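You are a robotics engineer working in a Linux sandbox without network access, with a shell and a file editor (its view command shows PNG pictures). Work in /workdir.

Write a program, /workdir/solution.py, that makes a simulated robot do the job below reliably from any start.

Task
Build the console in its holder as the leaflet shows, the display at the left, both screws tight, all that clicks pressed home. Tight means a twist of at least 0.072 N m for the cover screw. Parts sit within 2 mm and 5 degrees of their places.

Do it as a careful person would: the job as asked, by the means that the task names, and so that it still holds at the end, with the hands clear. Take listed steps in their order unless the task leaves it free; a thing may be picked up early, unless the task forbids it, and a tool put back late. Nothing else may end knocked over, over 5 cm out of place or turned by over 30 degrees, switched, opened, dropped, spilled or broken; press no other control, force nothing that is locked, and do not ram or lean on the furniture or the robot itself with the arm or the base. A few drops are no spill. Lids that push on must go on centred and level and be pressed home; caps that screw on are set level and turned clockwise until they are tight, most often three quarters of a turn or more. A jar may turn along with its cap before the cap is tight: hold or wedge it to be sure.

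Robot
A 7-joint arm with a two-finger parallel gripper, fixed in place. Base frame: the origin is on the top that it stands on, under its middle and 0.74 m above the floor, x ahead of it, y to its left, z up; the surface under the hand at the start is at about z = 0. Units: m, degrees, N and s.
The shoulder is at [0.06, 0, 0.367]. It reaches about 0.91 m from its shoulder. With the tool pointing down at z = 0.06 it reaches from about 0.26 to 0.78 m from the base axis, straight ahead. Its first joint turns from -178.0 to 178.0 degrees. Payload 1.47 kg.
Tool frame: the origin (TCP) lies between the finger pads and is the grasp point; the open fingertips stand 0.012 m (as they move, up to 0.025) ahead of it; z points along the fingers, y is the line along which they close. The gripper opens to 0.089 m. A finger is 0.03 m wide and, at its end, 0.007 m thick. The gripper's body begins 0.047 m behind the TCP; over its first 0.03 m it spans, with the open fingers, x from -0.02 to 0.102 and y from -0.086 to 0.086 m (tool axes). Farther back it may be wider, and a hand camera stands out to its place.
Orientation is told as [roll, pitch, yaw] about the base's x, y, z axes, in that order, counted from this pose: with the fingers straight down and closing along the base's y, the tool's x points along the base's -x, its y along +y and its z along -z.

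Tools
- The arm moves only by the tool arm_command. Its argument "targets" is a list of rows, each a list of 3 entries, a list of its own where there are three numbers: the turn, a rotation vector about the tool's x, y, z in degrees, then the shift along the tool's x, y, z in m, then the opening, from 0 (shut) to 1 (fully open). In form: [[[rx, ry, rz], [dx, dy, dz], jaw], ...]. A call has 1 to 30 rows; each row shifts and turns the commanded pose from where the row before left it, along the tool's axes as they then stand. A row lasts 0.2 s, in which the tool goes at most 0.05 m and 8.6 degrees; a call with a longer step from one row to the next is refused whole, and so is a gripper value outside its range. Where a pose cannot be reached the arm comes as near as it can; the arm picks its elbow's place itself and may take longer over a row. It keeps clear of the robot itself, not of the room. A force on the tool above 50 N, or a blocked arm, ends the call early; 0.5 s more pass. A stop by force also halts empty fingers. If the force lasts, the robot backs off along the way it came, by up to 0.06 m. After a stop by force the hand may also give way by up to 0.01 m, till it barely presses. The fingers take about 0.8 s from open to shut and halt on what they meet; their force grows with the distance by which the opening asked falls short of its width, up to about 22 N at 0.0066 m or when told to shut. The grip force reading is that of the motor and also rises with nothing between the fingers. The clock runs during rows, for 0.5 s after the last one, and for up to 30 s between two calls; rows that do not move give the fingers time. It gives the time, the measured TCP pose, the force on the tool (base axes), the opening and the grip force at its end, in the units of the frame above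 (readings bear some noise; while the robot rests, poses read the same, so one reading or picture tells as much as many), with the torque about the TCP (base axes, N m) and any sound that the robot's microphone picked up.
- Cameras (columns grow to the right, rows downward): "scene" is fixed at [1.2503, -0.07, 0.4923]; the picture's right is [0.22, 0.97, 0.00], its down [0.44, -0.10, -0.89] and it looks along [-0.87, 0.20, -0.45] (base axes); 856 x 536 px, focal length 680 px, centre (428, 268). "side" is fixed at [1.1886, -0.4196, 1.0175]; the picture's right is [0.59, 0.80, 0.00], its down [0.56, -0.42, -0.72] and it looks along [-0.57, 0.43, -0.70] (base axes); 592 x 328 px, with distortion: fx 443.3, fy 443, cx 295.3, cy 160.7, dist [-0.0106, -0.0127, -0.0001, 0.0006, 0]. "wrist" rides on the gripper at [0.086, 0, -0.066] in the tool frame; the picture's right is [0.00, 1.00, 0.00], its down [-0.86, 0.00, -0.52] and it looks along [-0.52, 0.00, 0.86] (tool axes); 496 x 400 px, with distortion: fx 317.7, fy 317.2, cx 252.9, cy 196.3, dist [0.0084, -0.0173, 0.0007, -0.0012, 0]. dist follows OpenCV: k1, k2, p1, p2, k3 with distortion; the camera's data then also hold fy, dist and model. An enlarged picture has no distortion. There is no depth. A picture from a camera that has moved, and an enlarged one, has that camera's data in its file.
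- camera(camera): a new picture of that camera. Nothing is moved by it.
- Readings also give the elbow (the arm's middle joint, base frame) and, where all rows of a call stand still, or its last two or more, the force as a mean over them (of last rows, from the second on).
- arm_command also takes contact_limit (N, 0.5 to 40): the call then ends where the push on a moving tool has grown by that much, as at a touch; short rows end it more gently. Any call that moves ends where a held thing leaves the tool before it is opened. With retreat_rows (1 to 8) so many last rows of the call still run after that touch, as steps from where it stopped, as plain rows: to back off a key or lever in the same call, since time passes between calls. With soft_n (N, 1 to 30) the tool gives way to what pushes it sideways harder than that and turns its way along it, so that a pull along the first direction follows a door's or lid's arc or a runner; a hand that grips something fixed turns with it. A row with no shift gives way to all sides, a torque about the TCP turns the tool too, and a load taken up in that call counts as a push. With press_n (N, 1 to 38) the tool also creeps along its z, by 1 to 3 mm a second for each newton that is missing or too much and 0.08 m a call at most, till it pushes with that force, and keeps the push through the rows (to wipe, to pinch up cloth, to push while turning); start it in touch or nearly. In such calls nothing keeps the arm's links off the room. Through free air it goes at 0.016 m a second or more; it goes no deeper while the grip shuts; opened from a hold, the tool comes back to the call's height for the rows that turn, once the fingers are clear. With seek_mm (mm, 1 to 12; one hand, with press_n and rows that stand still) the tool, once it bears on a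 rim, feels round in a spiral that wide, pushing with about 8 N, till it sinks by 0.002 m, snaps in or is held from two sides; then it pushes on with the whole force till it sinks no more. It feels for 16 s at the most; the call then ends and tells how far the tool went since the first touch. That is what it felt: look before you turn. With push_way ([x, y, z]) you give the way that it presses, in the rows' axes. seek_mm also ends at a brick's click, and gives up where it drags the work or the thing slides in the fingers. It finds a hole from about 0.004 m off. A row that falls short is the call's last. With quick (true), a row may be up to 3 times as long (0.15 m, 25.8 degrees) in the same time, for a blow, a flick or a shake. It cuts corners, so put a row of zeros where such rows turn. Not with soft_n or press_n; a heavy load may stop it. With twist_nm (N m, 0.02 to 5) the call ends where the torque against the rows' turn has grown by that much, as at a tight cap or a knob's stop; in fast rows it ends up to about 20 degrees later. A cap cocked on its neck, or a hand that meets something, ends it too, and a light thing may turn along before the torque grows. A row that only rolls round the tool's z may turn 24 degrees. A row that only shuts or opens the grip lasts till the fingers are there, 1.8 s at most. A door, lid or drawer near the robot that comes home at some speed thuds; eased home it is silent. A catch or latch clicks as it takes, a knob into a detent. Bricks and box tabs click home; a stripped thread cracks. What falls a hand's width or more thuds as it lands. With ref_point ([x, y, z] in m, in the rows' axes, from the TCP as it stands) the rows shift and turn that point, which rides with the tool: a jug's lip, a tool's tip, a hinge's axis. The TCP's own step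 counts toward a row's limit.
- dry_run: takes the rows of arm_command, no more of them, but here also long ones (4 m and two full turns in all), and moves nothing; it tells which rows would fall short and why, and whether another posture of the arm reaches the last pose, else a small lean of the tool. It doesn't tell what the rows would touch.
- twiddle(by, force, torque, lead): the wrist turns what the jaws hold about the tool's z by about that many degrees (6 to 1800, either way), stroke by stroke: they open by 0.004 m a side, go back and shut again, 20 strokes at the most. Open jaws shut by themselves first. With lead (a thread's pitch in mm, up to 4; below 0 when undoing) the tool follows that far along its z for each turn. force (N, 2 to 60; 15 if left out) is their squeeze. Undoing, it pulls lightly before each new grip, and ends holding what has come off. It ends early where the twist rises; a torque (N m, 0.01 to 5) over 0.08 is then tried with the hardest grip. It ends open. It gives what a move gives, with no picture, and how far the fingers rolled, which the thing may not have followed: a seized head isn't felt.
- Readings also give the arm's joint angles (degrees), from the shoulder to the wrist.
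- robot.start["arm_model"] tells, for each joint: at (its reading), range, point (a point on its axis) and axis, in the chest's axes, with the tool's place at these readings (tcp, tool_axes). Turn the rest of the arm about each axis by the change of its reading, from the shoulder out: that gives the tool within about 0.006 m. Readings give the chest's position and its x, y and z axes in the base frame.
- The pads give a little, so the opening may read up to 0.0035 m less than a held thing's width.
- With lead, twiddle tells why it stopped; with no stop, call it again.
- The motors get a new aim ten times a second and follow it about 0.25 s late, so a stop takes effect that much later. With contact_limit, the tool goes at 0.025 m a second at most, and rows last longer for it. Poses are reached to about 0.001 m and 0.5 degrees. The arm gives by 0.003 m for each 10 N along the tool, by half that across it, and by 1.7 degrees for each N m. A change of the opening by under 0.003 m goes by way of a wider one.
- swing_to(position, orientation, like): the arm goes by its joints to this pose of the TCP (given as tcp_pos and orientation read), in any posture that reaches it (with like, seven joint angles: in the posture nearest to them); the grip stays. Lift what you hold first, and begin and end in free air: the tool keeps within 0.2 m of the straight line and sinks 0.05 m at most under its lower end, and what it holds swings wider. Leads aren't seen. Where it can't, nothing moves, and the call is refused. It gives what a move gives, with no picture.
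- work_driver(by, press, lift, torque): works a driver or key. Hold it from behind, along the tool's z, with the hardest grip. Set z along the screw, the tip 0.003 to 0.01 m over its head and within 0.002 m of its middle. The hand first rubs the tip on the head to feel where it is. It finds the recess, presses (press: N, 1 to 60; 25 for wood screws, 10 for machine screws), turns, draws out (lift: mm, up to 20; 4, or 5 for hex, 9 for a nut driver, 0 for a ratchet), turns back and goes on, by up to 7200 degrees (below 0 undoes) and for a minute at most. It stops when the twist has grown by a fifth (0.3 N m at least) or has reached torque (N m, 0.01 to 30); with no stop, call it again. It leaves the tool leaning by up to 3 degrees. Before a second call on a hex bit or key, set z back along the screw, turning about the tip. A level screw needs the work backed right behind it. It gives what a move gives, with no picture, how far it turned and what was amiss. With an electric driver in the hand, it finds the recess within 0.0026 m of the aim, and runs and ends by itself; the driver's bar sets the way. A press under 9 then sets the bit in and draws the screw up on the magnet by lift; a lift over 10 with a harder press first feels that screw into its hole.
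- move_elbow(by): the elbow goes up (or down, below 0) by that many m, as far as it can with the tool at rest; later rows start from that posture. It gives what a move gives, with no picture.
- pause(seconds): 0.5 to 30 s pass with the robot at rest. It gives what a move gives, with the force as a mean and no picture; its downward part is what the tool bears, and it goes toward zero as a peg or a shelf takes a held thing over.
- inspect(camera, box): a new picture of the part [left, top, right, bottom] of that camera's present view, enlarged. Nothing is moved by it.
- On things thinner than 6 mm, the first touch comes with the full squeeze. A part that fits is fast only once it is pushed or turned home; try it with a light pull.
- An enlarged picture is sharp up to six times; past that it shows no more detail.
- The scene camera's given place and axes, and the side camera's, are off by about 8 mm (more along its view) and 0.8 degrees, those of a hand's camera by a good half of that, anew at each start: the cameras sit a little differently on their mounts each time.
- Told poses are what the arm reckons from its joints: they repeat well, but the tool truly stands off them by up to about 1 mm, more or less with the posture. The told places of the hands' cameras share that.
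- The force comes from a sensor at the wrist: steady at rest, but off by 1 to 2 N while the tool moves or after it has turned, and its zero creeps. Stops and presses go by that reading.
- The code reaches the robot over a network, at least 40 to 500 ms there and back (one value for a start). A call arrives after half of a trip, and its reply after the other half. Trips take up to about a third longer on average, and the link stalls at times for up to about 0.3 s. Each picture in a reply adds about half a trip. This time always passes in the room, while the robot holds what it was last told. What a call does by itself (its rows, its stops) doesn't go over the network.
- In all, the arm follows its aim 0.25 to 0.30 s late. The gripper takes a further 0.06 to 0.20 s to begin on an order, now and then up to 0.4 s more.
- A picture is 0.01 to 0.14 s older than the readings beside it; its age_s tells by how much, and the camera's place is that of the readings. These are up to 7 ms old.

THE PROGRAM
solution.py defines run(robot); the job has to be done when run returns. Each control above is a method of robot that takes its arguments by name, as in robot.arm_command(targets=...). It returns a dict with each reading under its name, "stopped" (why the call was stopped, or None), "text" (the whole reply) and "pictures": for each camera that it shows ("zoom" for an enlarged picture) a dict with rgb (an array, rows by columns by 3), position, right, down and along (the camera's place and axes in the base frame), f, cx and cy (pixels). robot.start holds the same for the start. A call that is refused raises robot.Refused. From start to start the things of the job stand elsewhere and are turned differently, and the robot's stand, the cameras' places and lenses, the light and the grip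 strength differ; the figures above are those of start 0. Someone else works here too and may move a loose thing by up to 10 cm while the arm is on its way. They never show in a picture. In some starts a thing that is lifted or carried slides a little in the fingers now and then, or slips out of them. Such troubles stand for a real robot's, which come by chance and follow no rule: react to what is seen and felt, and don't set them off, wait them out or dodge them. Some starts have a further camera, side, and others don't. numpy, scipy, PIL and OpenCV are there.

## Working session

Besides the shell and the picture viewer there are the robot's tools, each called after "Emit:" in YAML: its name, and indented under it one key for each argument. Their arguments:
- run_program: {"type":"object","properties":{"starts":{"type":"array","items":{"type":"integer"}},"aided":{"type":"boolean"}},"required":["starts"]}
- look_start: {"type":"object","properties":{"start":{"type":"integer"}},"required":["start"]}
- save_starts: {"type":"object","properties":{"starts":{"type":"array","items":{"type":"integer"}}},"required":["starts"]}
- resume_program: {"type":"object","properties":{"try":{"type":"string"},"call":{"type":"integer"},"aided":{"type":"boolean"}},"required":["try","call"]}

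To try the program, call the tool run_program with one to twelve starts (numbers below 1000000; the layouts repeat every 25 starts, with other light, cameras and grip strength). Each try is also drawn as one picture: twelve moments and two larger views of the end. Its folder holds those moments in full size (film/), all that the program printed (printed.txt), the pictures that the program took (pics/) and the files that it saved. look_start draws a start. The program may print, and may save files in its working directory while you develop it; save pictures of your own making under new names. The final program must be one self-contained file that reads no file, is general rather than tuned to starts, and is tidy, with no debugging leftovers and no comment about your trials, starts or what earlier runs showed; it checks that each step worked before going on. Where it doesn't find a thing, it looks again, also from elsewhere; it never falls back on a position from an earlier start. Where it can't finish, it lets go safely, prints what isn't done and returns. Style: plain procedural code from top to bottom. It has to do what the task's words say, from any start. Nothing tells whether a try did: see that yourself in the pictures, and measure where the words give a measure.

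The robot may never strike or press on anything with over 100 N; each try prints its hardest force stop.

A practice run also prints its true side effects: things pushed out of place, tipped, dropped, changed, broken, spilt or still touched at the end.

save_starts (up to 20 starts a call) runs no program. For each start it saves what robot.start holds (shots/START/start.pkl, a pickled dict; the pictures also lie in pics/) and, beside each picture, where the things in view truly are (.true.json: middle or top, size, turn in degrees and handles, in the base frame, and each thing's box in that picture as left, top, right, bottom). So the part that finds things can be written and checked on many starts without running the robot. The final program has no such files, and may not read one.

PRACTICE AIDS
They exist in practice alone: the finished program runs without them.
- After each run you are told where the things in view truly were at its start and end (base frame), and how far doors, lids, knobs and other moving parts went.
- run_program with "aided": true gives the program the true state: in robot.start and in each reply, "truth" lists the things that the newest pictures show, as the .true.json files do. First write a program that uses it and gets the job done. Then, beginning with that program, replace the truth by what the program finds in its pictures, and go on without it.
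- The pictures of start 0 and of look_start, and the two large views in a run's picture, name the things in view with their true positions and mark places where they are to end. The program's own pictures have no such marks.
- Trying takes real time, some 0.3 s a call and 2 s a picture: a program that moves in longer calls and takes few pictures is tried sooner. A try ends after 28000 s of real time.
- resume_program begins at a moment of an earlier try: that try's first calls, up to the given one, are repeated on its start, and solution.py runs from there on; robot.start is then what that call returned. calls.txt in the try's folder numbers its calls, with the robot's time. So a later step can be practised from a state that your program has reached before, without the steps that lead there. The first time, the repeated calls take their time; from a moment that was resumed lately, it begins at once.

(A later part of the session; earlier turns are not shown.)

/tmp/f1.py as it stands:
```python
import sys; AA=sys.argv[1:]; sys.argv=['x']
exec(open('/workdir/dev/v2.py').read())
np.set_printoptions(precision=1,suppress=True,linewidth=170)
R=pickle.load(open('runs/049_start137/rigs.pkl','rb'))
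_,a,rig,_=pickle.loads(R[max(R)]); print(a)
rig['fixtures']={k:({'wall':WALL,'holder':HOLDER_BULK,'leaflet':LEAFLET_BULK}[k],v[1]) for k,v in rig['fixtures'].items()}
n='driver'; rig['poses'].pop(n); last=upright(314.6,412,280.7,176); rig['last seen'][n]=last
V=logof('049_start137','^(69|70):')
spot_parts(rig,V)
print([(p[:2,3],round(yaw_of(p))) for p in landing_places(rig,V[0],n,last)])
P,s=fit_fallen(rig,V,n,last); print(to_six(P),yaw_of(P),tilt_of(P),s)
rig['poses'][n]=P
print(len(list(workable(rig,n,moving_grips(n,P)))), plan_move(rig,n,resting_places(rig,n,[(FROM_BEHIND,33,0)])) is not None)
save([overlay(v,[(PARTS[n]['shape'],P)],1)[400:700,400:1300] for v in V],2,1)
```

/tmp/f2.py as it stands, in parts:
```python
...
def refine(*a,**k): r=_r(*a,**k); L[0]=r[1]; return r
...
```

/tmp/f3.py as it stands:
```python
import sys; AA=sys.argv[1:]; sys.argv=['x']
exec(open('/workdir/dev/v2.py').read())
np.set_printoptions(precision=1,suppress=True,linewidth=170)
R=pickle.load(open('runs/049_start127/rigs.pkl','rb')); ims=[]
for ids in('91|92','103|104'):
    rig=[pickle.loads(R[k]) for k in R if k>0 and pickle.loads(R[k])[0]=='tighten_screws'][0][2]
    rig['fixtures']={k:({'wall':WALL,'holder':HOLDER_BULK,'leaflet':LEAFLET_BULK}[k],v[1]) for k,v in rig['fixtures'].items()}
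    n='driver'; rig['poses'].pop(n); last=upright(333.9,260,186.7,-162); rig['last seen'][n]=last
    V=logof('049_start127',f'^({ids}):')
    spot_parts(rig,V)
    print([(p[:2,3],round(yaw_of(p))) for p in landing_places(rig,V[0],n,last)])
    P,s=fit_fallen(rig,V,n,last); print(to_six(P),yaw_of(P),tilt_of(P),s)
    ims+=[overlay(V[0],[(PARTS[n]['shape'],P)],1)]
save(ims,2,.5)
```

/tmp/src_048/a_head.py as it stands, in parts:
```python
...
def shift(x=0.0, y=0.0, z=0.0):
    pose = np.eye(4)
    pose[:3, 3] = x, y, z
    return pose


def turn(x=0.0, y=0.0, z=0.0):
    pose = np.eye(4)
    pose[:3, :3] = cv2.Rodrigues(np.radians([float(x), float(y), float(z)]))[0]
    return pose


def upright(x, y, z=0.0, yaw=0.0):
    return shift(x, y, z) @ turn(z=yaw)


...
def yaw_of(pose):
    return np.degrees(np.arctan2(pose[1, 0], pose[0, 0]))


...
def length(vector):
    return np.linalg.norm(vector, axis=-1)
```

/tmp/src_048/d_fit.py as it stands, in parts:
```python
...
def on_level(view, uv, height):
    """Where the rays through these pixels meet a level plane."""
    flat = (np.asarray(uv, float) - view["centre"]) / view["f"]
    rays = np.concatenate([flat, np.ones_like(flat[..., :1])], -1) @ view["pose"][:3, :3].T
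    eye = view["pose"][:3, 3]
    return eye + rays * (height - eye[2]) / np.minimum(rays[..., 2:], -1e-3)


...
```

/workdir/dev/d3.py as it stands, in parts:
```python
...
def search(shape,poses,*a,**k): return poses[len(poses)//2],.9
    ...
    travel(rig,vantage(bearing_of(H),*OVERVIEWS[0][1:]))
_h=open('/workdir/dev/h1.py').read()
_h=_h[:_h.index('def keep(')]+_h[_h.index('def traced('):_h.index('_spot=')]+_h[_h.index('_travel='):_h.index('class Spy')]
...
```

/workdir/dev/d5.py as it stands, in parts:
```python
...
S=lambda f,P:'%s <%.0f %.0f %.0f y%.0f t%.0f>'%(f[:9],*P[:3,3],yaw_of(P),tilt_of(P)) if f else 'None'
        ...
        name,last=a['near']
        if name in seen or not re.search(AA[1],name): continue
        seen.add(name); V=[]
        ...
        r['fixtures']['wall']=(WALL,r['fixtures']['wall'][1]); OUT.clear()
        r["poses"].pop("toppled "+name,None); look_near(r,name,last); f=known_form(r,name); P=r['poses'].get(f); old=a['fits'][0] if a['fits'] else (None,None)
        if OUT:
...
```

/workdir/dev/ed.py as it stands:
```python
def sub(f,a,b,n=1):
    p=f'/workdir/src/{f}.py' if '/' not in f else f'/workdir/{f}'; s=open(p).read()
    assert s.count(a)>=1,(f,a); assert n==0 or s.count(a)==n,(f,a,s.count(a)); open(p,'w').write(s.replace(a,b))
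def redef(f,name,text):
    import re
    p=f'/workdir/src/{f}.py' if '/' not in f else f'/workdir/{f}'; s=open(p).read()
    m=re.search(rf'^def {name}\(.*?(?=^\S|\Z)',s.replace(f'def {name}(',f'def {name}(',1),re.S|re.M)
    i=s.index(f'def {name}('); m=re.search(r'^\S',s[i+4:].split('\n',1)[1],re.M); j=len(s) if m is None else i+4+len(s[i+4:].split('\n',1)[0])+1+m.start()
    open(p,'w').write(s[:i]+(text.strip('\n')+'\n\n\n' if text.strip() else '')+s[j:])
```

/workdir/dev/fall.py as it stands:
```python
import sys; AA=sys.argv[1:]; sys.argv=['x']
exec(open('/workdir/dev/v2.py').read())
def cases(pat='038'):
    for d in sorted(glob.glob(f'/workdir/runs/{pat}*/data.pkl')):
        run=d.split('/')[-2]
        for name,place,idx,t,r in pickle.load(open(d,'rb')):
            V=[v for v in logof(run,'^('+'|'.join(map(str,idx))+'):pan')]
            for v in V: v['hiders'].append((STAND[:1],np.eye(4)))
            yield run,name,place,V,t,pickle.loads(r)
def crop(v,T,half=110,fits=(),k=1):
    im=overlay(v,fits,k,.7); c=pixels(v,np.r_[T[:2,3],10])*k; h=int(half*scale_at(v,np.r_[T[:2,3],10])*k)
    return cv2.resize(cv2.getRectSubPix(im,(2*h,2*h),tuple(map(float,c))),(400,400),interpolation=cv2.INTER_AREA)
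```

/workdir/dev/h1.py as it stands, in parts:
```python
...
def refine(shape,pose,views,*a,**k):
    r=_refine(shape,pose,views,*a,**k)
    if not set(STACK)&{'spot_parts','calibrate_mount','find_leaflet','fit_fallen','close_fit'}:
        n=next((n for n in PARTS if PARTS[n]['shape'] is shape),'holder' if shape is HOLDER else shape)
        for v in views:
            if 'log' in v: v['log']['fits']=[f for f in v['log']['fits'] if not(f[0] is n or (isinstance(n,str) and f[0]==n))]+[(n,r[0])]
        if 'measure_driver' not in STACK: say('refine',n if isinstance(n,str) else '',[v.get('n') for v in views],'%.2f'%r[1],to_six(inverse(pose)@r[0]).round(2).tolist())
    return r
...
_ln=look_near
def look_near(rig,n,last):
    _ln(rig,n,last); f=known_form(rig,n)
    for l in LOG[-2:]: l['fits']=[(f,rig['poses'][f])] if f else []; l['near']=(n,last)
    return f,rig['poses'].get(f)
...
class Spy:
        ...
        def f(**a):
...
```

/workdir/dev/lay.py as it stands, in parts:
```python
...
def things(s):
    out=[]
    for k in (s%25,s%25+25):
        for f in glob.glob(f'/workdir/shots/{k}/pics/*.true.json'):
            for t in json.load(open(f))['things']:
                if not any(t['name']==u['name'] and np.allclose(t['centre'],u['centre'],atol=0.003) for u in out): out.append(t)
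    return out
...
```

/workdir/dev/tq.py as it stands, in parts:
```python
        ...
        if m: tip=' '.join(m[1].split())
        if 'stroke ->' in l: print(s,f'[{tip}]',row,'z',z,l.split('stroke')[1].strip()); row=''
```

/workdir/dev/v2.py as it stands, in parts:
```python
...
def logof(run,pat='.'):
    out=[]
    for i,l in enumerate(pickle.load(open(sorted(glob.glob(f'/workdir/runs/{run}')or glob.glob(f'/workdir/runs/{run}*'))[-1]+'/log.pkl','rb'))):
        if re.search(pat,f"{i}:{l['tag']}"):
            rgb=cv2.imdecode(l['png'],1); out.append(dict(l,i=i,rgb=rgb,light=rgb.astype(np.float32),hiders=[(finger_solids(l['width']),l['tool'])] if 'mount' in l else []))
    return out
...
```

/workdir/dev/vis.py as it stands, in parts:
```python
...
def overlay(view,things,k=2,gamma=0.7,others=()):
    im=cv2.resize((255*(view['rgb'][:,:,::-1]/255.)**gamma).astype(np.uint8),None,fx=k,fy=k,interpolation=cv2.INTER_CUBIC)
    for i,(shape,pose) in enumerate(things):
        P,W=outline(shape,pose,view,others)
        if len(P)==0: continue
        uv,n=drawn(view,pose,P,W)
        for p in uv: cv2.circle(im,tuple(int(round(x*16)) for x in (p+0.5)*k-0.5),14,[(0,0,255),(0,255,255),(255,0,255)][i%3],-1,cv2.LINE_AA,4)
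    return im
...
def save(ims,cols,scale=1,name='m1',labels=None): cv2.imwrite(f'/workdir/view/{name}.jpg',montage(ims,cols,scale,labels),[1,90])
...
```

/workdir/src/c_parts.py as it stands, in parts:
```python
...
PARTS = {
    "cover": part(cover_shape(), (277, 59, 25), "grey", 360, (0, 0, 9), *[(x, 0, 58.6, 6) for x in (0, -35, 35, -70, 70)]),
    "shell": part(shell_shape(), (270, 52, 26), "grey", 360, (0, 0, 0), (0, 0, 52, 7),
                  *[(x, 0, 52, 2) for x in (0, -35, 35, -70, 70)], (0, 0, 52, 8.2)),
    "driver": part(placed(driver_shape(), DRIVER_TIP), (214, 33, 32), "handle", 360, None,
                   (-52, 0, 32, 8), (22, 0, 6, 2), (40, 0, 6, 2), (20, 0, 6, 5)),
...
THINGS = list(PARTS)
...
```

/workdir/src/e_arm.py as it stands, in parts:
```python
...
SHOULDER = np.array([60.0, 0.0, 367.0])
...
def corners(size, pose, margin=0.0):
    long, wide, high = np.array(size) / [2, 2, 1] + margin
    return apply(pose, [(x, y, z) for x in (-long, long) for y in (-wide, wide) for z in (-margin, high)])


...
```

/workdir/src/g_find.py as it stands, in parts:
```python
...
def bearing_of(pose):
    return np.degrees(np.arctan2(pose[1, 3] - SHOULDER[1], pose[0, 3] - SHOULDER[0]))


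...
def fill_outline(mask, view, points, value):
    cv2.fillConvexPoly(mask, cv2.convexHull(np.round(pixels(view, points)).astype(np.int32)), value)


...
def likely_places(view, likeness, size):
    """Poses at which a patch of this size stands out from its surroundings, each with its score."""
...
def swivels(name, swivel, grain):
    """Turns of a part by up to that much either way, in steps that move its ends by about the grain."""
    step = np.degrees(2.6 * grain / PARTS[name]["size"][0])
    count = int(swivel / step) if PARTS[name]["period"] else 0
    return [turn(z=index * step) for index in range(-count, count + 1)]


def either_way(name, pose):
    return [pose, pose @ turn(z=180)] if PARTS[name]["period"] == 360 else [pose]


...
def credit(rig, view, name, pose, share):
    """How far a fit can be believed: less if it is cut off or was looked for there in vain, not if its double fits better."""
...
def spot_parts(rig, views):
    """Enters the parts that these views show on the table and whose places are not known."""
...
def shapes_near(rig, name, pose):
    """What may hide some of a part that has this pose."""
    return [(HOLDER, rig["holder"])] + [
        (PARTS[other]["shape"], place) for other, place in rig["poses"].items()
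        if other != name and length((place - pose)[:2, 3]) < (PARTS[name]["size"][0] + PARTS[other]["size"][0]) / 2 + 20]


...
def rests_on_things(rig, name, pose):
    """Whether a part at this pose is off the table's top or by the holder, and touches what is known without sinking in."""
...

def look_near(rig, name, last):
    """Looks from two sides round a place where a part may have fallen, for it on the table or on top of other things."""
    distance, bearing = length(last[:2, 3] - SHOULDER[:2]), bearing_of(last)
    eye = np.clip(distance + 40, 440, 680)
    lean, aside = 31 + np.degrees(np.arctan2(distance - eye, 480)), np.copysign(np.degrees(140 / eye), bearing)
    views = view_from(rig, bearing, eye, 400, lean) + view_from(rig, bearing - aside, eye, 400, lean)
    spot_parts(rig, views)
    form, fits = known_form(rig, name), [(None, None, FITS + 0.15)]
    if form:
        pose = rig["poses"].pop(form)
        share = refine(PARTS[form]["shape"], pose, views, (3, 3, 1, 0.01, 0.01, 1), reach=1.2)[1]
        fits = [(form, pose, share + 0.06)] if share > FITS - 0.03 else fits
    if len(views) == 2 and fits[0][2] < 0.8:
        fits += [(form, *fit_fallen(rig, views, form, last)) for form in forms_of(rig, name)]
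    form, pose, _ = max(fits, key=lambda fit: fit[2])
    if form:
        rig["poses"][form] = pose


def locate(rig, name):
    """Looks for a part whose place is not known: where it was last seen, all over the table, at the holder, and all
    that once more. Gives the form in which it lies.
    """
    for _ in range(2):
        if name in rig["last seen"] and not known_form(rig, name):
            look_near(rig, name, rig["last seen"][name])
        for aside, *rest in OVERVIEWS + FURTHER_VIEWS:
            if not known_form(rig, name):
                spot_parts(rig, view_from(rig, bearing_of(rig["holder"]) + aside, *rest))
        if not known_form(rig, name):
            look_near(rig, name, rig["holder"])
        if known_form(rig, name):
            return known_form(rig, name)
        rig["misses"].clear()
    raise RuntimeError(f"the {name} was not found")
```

View /workdir/view/m1.jpg

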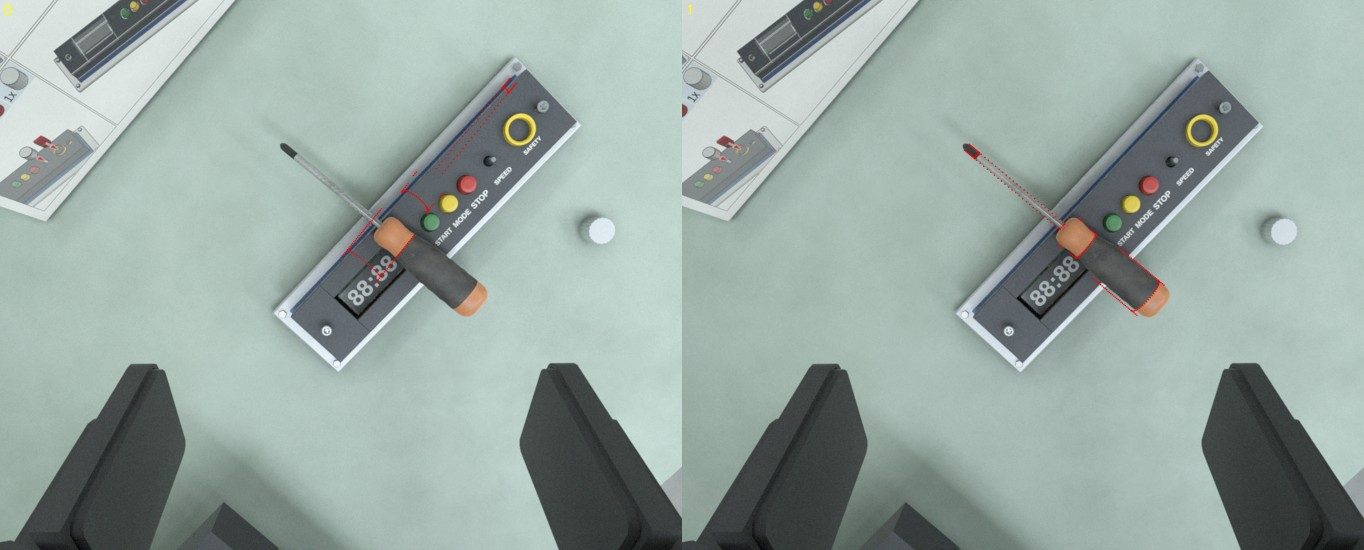

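```bash
cd /workdir && export OMP_NUM_THREADS=1 OPENBLAS_NUM_THREADS=1; cat > /tmp/e9.py <<'EOF'
exec(open('/workdir/dev/ed.py').read())
redef('g_find','landing_places','''
def landing_places(rig, view, name, last):
    """Where a fallen part may lie: under where it was last seen, and on patches of its colour near there."""
    colour, size = PARTS[name]["colour"], PARTS[name]["size"]
    likeness, radius = np.float32(view["colours"][colour]), max(170, 90 + last[2, 3])
    for other, pose in rig["poses"].items():
        if PARTS[other]["colour"] == colour:
            fill_outline(likeness, view, corners(PARTS[other]["size"], pose), 0)
    patches = [pose for _, pose in likely_places(view, likeness, size) if length((pose - last)[:2, 3]) < radius][:2]
    return [upright(*last[:2, 3], 0, yaw_of(last))] + [pose for patch in patches for pose in either_way(name, patch)]


def fallen_guesses(rig, views, name, last):
    """The likeliest poses of a part that may lie askew on top of other things."""
    shape, long = PARTS[name]["shape"], PARTS[name]["size"][0]
    grain, span, fits = np.clip(long / 50, 0.9, 2.3), 8 + long / 10, []
    rolls = range(-30, 31, 15) if name in THINGS else [0]
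    for place in landing_places(rig, views[0], name, last):
        for tilt in [turn(roll, pitch * min(15, 1000 / long)) for roll in rolls for pitch in range(-2, 3)]:
            poses = [place @ spin @ shift(z=20) @ tilt for spin in swivels(name, 90 if long < 30 else 7 + 800 / long, grain)]
            fits.append(search(shape, poses, views, (span, span, 8), np.diag([1, 1, 3]), grain=grain))
    return [pose for pose, _ in sorted(fits, key=lambda fit: -fit[1])[:20]]


def driver_guesses(views):
    """Poses of the driver that put the two ends of its handle where both views show orange patches."""
    rays, poses = [], []
    for view in views:
        stats, middles = cv2.connectedComponentsWithStats(np.uint8(view["colours"]["orange"]))[2:]
        middles = middles[1:][stats[1:, cv2.CC_STAT_AREA] > 250]
        rays.append([on_level(view, uv, np.arange(5.0, 80.0)[:, None]) for uv in middles])
    ends = [(first + second)[length(first - second).argmin()] / 2 for first in rays[0] for second in rays[1]
            if length(first - second).min() < 6]
    for nose, way in [(nose, nose - butt) for nose in ends for butt in ends if abs(length(nose - butt) - 81) < 10]:
        pose = upright(*nose, np.degrees(np.arctan2(way[1], way[0]))) @ turn(y=-np.degrees(np.arcsin(way[2] / length(way))))
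        for pitch in range(-10, 3, 3):
            tries = [pose @ spin @ turn(y=pitch) @ shift(15, 0, -12) for spin in swivels("driver", 4, 1)]
            poses.append(search(PARTS["driver"]["shape"], tries, views, (5, 5, 3), np.diag([1, 1, 3]), grain=0.8)[0])
    return poses
''')
redef('g_find','fit_fallen','''
def fit_fallen(rig, views, name, last):
    """Fits a part that may lie askew on top of other things to two views; gives its pose and how far it can be believed."""
    shape, size, period = (PARTS[name][key] for key in ("shape", "size", "period"))
    if name == "driver":
        guesses, spread, bonus = driver_guesses(views), (3, 3, 4, 0.01, 8, 3), 0.12
    else:
        guesses, spread, bonus = fallen_guesses(rig, views, name, last), (3, 3, 4, 8, 8, 3 if period else 0.01), 0.0
    fits = []
    for pose in guesses:
        shaded = [dict(view, hiders=view["hiders"] + shapes_near(rig, name, pose)) for view in views]
        for reach in (2 if name == "driver" else np.clip(size[0] / 20, 2.2, 5.5), 1.2):
            pose, share = refine(shape, pose, shaded, spread, reach=reach)
        fits.append((pose, credit(rig, shaded[0], name, pose, (share + bonus) * rests_on_things(rig, name, pose))))
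    return max(fits, key=lambda fit: fit[1], default=(last, 0.0))
''')
EOF
python /tmp/e9.py; sed -i '/landing_places/d' /tmp/f3.py /tmp/f1.py; python /tmp/f3.py; python /tmp/f1.py; python - <<'EOF'
s=open('/workdir/dev/d5.py').read().replace("if name in seen or not","if not").replace("look_near(r,name,last);","spot_parts(dict(r,poses=dict(r['poses'])),V); G=driver_guesses(V); OUT.append([S('',*max((refine(PARTS['driver']['shape'],g,V,(3,3,4,.01,8,3),reach=2) for g in G),key=lambda f:f[1])[:1]) if 0 else len(G),G and (lambda P,s:S('g',P)+' %.2f'%s)(*max((refine(PARTS['driver']['shape'],g,V,(3,3,4,.01,8,3),reach=2) for g in G),key=lambda f:f[1]))]); look_near(r,name,last);")
open('/tmp/d5b.py','w').write(s)
EOF
timeout 500 python /tmp/d5b.py '04' driver
```

```text
[388.7 280.   37.    0.9  -0.9  94. ] 93.97774886308655 1.1394360989381482 0.82571995
[388.8 280.   37.9   1.   -1.   94. ] 93.95645702836208 1.2459642673283524 0.8075147
()
[415.5 339.3  -0.6  -2.7   1.  150.4] 150.38658799730027 2.134804406766048 0.9665228
21 True
11 driver [[10, 'g <591 79 -1 y-54 t0> 0.88']] driver <590 79 -0 y-54 t0> | was same
2 driver [[10, 'g <510 252 41 y173 t4> 0.82'], '0.94'] driver <510 252 41 y173 t4> | was driver <510 252 41 y174 t5>
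3 driver [[10, 'g <603 -16 1 y176 t0> 0.68'], '0.58'] driver <603 -16 0 y176 t0> | was same
3 driver [[10, 'g <603 -16 1 y177 t1> 0.66'], '0.69'] driver <602 -16 -0 y176 t0> | was same
6 driver [[0, []], '0.00'] driver <388 -160 -0 y118 t0> | was same
9 driver [[20, 'g <417 -65 34 y164 t2> 0.85'], '0.99'] driver <417 -65 33 y164 t2> | was driver <417 -67 33 y163 t10>
103 driver [[10, 'g <798 -148 -3 y139 t1> 0.84']] driver <797 -148 -0 y139 t0> | was same
124 driver [[10, 'g <789 -156 -0 y135 t1> 0.78']] driver <789 -156 -0 y136 t0> | was same
100 driver [[10, 'g <597 -148 -1 y53 t1> 0.74'], '0.00'] driver <597 -148 -0 y53 t0> | was sameTraceback (most recent call last):
  File "/tmp/d5b.py", line 9, in <module>
    run=d.split('/')[-1]; R=pickle.load(open(d+'/rigs.pkl','rb')); R={(pickle.loads(v)[1] or ['driver'])[0]:v for k,v in R.items() if k>0 and pickle.loads(v)[0]!='tighten'}
                                        ~~~~^^^^^^^^^^^^^^^^^^^^
FileNotFoundError: [Errno 2] No such file or directory: '/workdir/runs/045_start117/rigs.pkl'
```

```bash
cd /workdir && export OMP_NUM_THREADS=1 OPENBLAS_NUM_THREADS=1; timeout 500 python /tmp/d5b.py '04[89]' driver; cat > /tmp/f4.py <<'EOF'
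import sys; AA=sys.argv[1:]; sys.argv=['x']
exec(open('/workdir/dev/v2.py').read())
V=[v for v in logof('040_start6','pan') if v.get('near',[0])[0]=='driver'][:2]
save([overlay(v,[],1) for v in V],2,.4)
EOF
python /tmp/f4.py
```

```text
113 driver [[10, 'g <380 -336 0 y-169 t1> 0.89']] driver <381 -336 -0 y-169 t0> | was same
116 driver [[10, 'g <518 155 -2 y-85 t1> 0.83']] driver <519 154 -0 y-85 t0> | was same
119 driver [[10, 'g <584 -31 -1 y-134 t0> 0.85']] driver <584 -32 -0 y-134 t0> | was same
123 driver [[10, 'g <537 -323 0 y-123 t0> 0.68'], '0.69'] driver <537 -323 -0 y-123 t0> | was same
127 driver [[10, 'g <389 280 37 y94 t1> 0.70'], '0.83'] driver <389 280 37 y94 t1> | was None
127 driver [[10, 'g <390 280 39 y95 t0> 0.68'], '0.81'] driver <389 280 38 y94 t1> | was driver <390 280 38 y94 t3>
127 driver [[10, 'g <140 434 -1 y-27 t0> 0.74'], '0.82'] driver <140 435 2 y-28 t3> | was driver <140 434 -0 y-27 t0>
127 driver [[0, []], '0.00'] driver <128 405 -0 y9 t0> | was same
129 driver [[0, []]] driver <382 290 -0 y-3 t0> | was same
137 driver [[20, 'g <415 339 -1 y150 t2> 0.85'], '0.97'] driver <415 339 -1 y150 t2> | was None
137 driver [[20, 'g <416 339 -2 y150 t3> 0.85'], '0.97'] driver <415 340 -1 y150 t2> | was None
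142 driver [[0, []]] driver <251 -321 -0 y16 t0> | was same
```

View /workdir/view/m1.jpg

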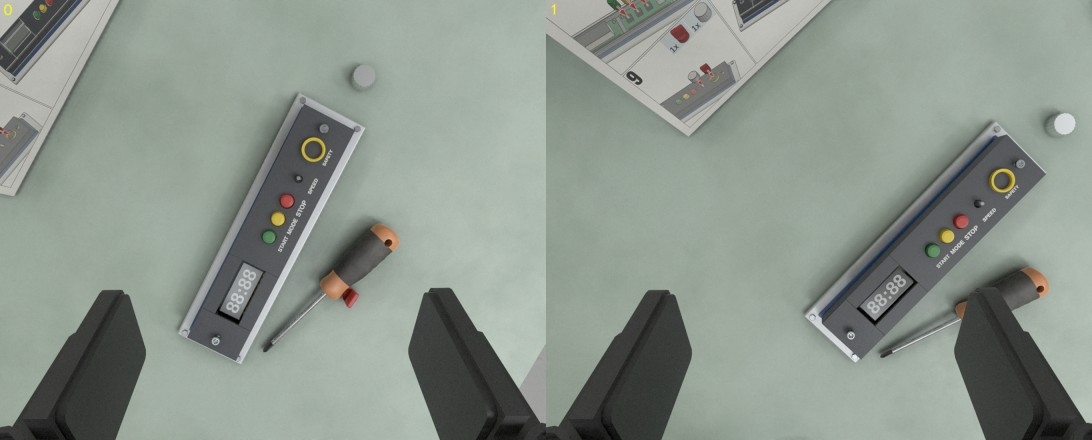

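```bash
cd /workdir && export OMP_NUM_THREADS=1 OPENBLAS_NUM_THREADS=1; cat > /tmp/e10.py <<'EOF'
exec(open('/workdir/dev/ed.py').read())
sub('g_find','''def look_near(rig, name, last):
    """Looks from two sides round a place where a part may have fallen, for it on the table or on top of other things."""
    distance, bearing = length(last[:2, 3] - SHOULDER[:2]), bearing_of(last)
''','''def look_near(rig, name, last, short):
    """Looks from two sides round a place where a part may have fallen, for it on the table or on top of other things.

    The camera aims so far short of that place.
    """
    distance, bearing = length(last[:2, 3] - SHOULDER[:2]) - short, bearing_of(last)
''')
sub('g_find','''    for _ in range(2):
        if name in rig["last seen"]''','''    for short in (0, 90):
        if name in rig["last seen"]''')
sub('g_find','look_near(rig, name, rig["last seen"][name])','look_near(rig, name, rig["last seen"][name], short)')
sub('g_find','look_near(rig, name, rig["holder"])','look_near(rig, name, rig["holder"], short)')
sub('dev/h1.py','''def look_near(rig,n,last):
    _ln(rig,n,last)''','''def look_near(rig,n,last,short):
    _ln(rig,n,last,short)''')
sub('dev/d5.py','look_near(r,name,last)','look_near(r,name,last,0)')
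EOF
python /tmp/e10.py; for r in 138 125 142 131 144; do echo $r; sed -n '/ tighten_screws/,/tighten_screws ->/p' runs/049_start$r/trace.txt | grep "measure_driver\|stroke ->\|tighten \|!" | sed 's/   */ /g; s/measure_driver//; s/^ *[0-9]* [0-9.]* //; s/-> True//; s/stroke ->//' | cut -c1-40 | tr '\n' ';' | sed 's/  */ /g; s/; 0\.0.;/;/g; s/; 0;/;/g; s/; -0\.0.;/;/g'; echo; done; grep -c . runs/049_start138/trace.txt; grep "take ->\|relocate \|put_in ->" runs/049_start138/trace.txt | grep -v True | cut -c1-90
```

```text
138
 [ 71.7 -0.5 157.2]; [ 17.8 -1.1 174.4]; [ -1.4 -0.1 175.2];tighten left screw; [ -1.3 -0.3 175.2]; [ -1. -0.3 174.4]; [ -0.9 -0.2 174.4]; [ -0.6 -0.2 174.4]; [ -0.6 -0.3 174.6]; [ -0.5 -0.2 174.6]; [ -0.5 -0.3 174.8]; [ -0.1 -0.2 174.4]; [ -0.1 -0.2 174.6]; 0.2;tighten ;tighten right screw; [ -0.1 -0.2 174.6]; [ -0.1 -0.2 174.6]; [ -0.2 -0.2 174.8]; [ -0.1 -0.2 174.6]; [ -0.1 -0.2 174.6]; [ -0.1 -0.2 174.4]; [ -0.1 -0.3 174.4]; [ -0. -0.2 174.4]; [ -0. -0.2 174.4]; 0.16;tighten ; [ -0.1 -0.3 174.4];
125
 [ 71.6 -0.5 156.7]; [ 18.6 -1. 174.2]; [ -0.9 -0.3 175.1];tighten left screw; [ -0.6 -0.5 174.5]; [ -0.5 -0.5 174.6]; [ -0.6 -0.5 175.1]; [ -0.6 -0.5 174.9]; [ -0.3 -0.5 174.2]; [ -0.4 -0.6 174.8]; [ -0.1 -0.6 174.6]; [ -0.2 -0.7 174.4]; [ -0.3 -0.6 174.6]; 0.19;tighten ;tighten right screw; [ 0.1 -0.6 174.4]; [ 0. -0.6 174.4]; [ -0. -0.6 174.4]; [ -0.1 -0.6 174.4]; [ -0.1 -0.6 174.2]; [ -0. -0.6 174. ]; [ -0.1 -0.6 174.4]; [ -0.1 -0.5 173.8]; [ -0.2 -0.6 174.2]; 0.19;tighten ; [ -0.2 -0.6 174.2];
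142
!STOP swing_to the held thing left the t;!travel failed -355 [-60.7, 10.6, -1.0, ;!STOP swing_to the held thing left the t;!REFUSED swing_to it found no way there;; [ 71.7 0.7 157.3]; [ 15. -1.7 174.4]; [ -2.1 -2.3 174.4];tighten left screw; [ -2. -2.2 174.2]; [ -2.5 -2.1 174.1]; [ -3.5 -0.6 171.9]; [ -3.4 -0.6 172.1]; [ -3.3 -0.6 172.1]; [ -3.1 -0.6 171.9]; [ -3.1 -0.9 169.9]; [ -3.1 -0.9 169.9]; [ -3.3 -0.9 169.9]; 0.21;tighten ;tighten right screw; [ -2.7 -0.9 169.9]; [ -3.6 -1. 166.9]; [ -3.1 -0.7 167.1]; [ -3. -0.7 166.9]; [ -2.7 -0.7 167.1]; [ -2.4 -0.7 167.1]; [ -2.2 -0.8 167.1]; [ -1.8 -0.7 166.9]; [ -1.6 -0.7 166.6]; 0.17;tighten ; [ -1.6 -0.4 163.8];
131
!REFUSED swing_to it found no way there;; [ 72.3 -0.9 157. ]; [ 14. -2.6 174.7]; [ 2.6 -1.9 174.6];tighten left screw; [ 2.7 -1.9 174.6]; [ 2.1 -1.6 174.4]; [ 1.9 -1.4 174.4]; [ 1.4 -1.2 174.4]; [ 1.1 -1.1 174.4]; [ 0.8 -0.9 174.4]; [ 0.6 -0.8 174.2]; [ 0.4 -0.7 174. ]; [ 0.1 -0.7 174.6]; 0.19;tighten ;tighten right screw; [ 0.2 -0.6 174.6]; [ 0.2 -0.6 174.6]; [ 0.1 -0.6 174.6]; [ 0.1 -0.6 174.4]; [ 0.1 -0.6 174.4]; [ 0.1 -0.6 174.4]; [ -0. -0.5 174.6]; [ 0.1 -0.6 174.4]; [ 0.1 -0.6 174.4]; 0.21;tighten ; [ 0.2 -0.6 174.2];
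144
 [ 71.7 -1.3 157.2]; [ 17.2 -0.8 174.1]; [ -0.8 -0.3 175.2];tighten left screw; [ -0.8 -0.5 175. ]; [ -0.1 -0.5 175. ]; [ -0.3 -0.5 175.2]; [ -0.1 -0.4 174.8]; [ -0.3 -0.4 175. ]; [ -0.1 -0.4 174.6]; [ -0.1 -0.4 174.6]; [ -0.2 -0.4 174.6]; [ -0.4 -0.4 174.6]; 0.2;tighten ;tighten right screw; [ -0. -0.5 174.6]; [ -0. -0.5 174.6]; [ -0.1 -0.5 174.6]; [ -0.1 -0.5 174.6]; [ -0. -0.5 174.6]; [ -0.1 -0.6 174.6]; [ 0. -0.6 174.4]; [ -0.1 -0.6 174.6]; [ -0.1 -0.6 174.6]; 0.17;tighten ; [ 0. -0.6 174.6];
902
  82   79.7     relocate  display board ((<-0.0 0.0 33.7 y180.0 t0.0> 24 0.00404) (<0.0 -0
 108  110.5     relocate -> None
 160  165.9     relocate  beeper ((<-4.0 0.0 34.7 y180.0 t0.0> 13 0.0117) (<-4.0 -0.0 34.7
 184  193.6     relocate -> None
 221  235.7     relocate  green button ((<-0.0 0.0 33.8 y180.0 t0.0> 14 0.00589) (<0.0 -0.
 246  267.0     relocate -> None
 270  294.8     relocate  yellow button ((<-0.0 0.0 33.8 y180.0 t0.0> 14 0.00676) (<0.0 -0
 276  301.7       take -> False F[ 0.5 -0.3  0.6] w22.9
 276  301.7     relocate -> None
 302  310.6     relocate  yellow button ((<-0.0 0.0 33.8 y180.0 t0.0> 14 0.00676) (<0.0 -0
 308  321.5       take -> False F[ 0.4 -0.5  0.5] w22.9
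 308  321.5     relocate -> None
 334  331.8     relocate  yellow button ((<-0.0 0.0 33.8 y180.0 t0.0> 14 0.00676) (<0.0 -0
 340  342.5       take -> False F[ 0.5 -0.6  0.5] w23.1
 340  342.5     relocate -> None
 378  363.2       relocate  toppled yellow button ((<10.9 -0.0 28.2 y-0.0 t8.0> 14 0))
 382  371.5         take -> False F[ 0.2 -0.8  0.6] w22.4
 382  371.5       relocate -> None
 407  379.8     relocate  yellow button ((<-0.0 0.0 33.8 y180.0 t0.0> 14 0.00676) (<0.0 -0
 430  410.4     relocate -> None
 481  466.5     take -> False F[ 0.1 -0.1 -0.3] w67.6
 580  566.7     relocate  driver ((<-70.0 0.0 26.3 y-0.0 t58.0> 33 0))
 605  594.7     relocate -> None
 984 1213.7     relocate  window ((<-0.0 0.0 29.4 y180.0 t0.0> 34 0.00402) (<0.0 -0.0 29.4
1008 1242.0     relocate -> None
```

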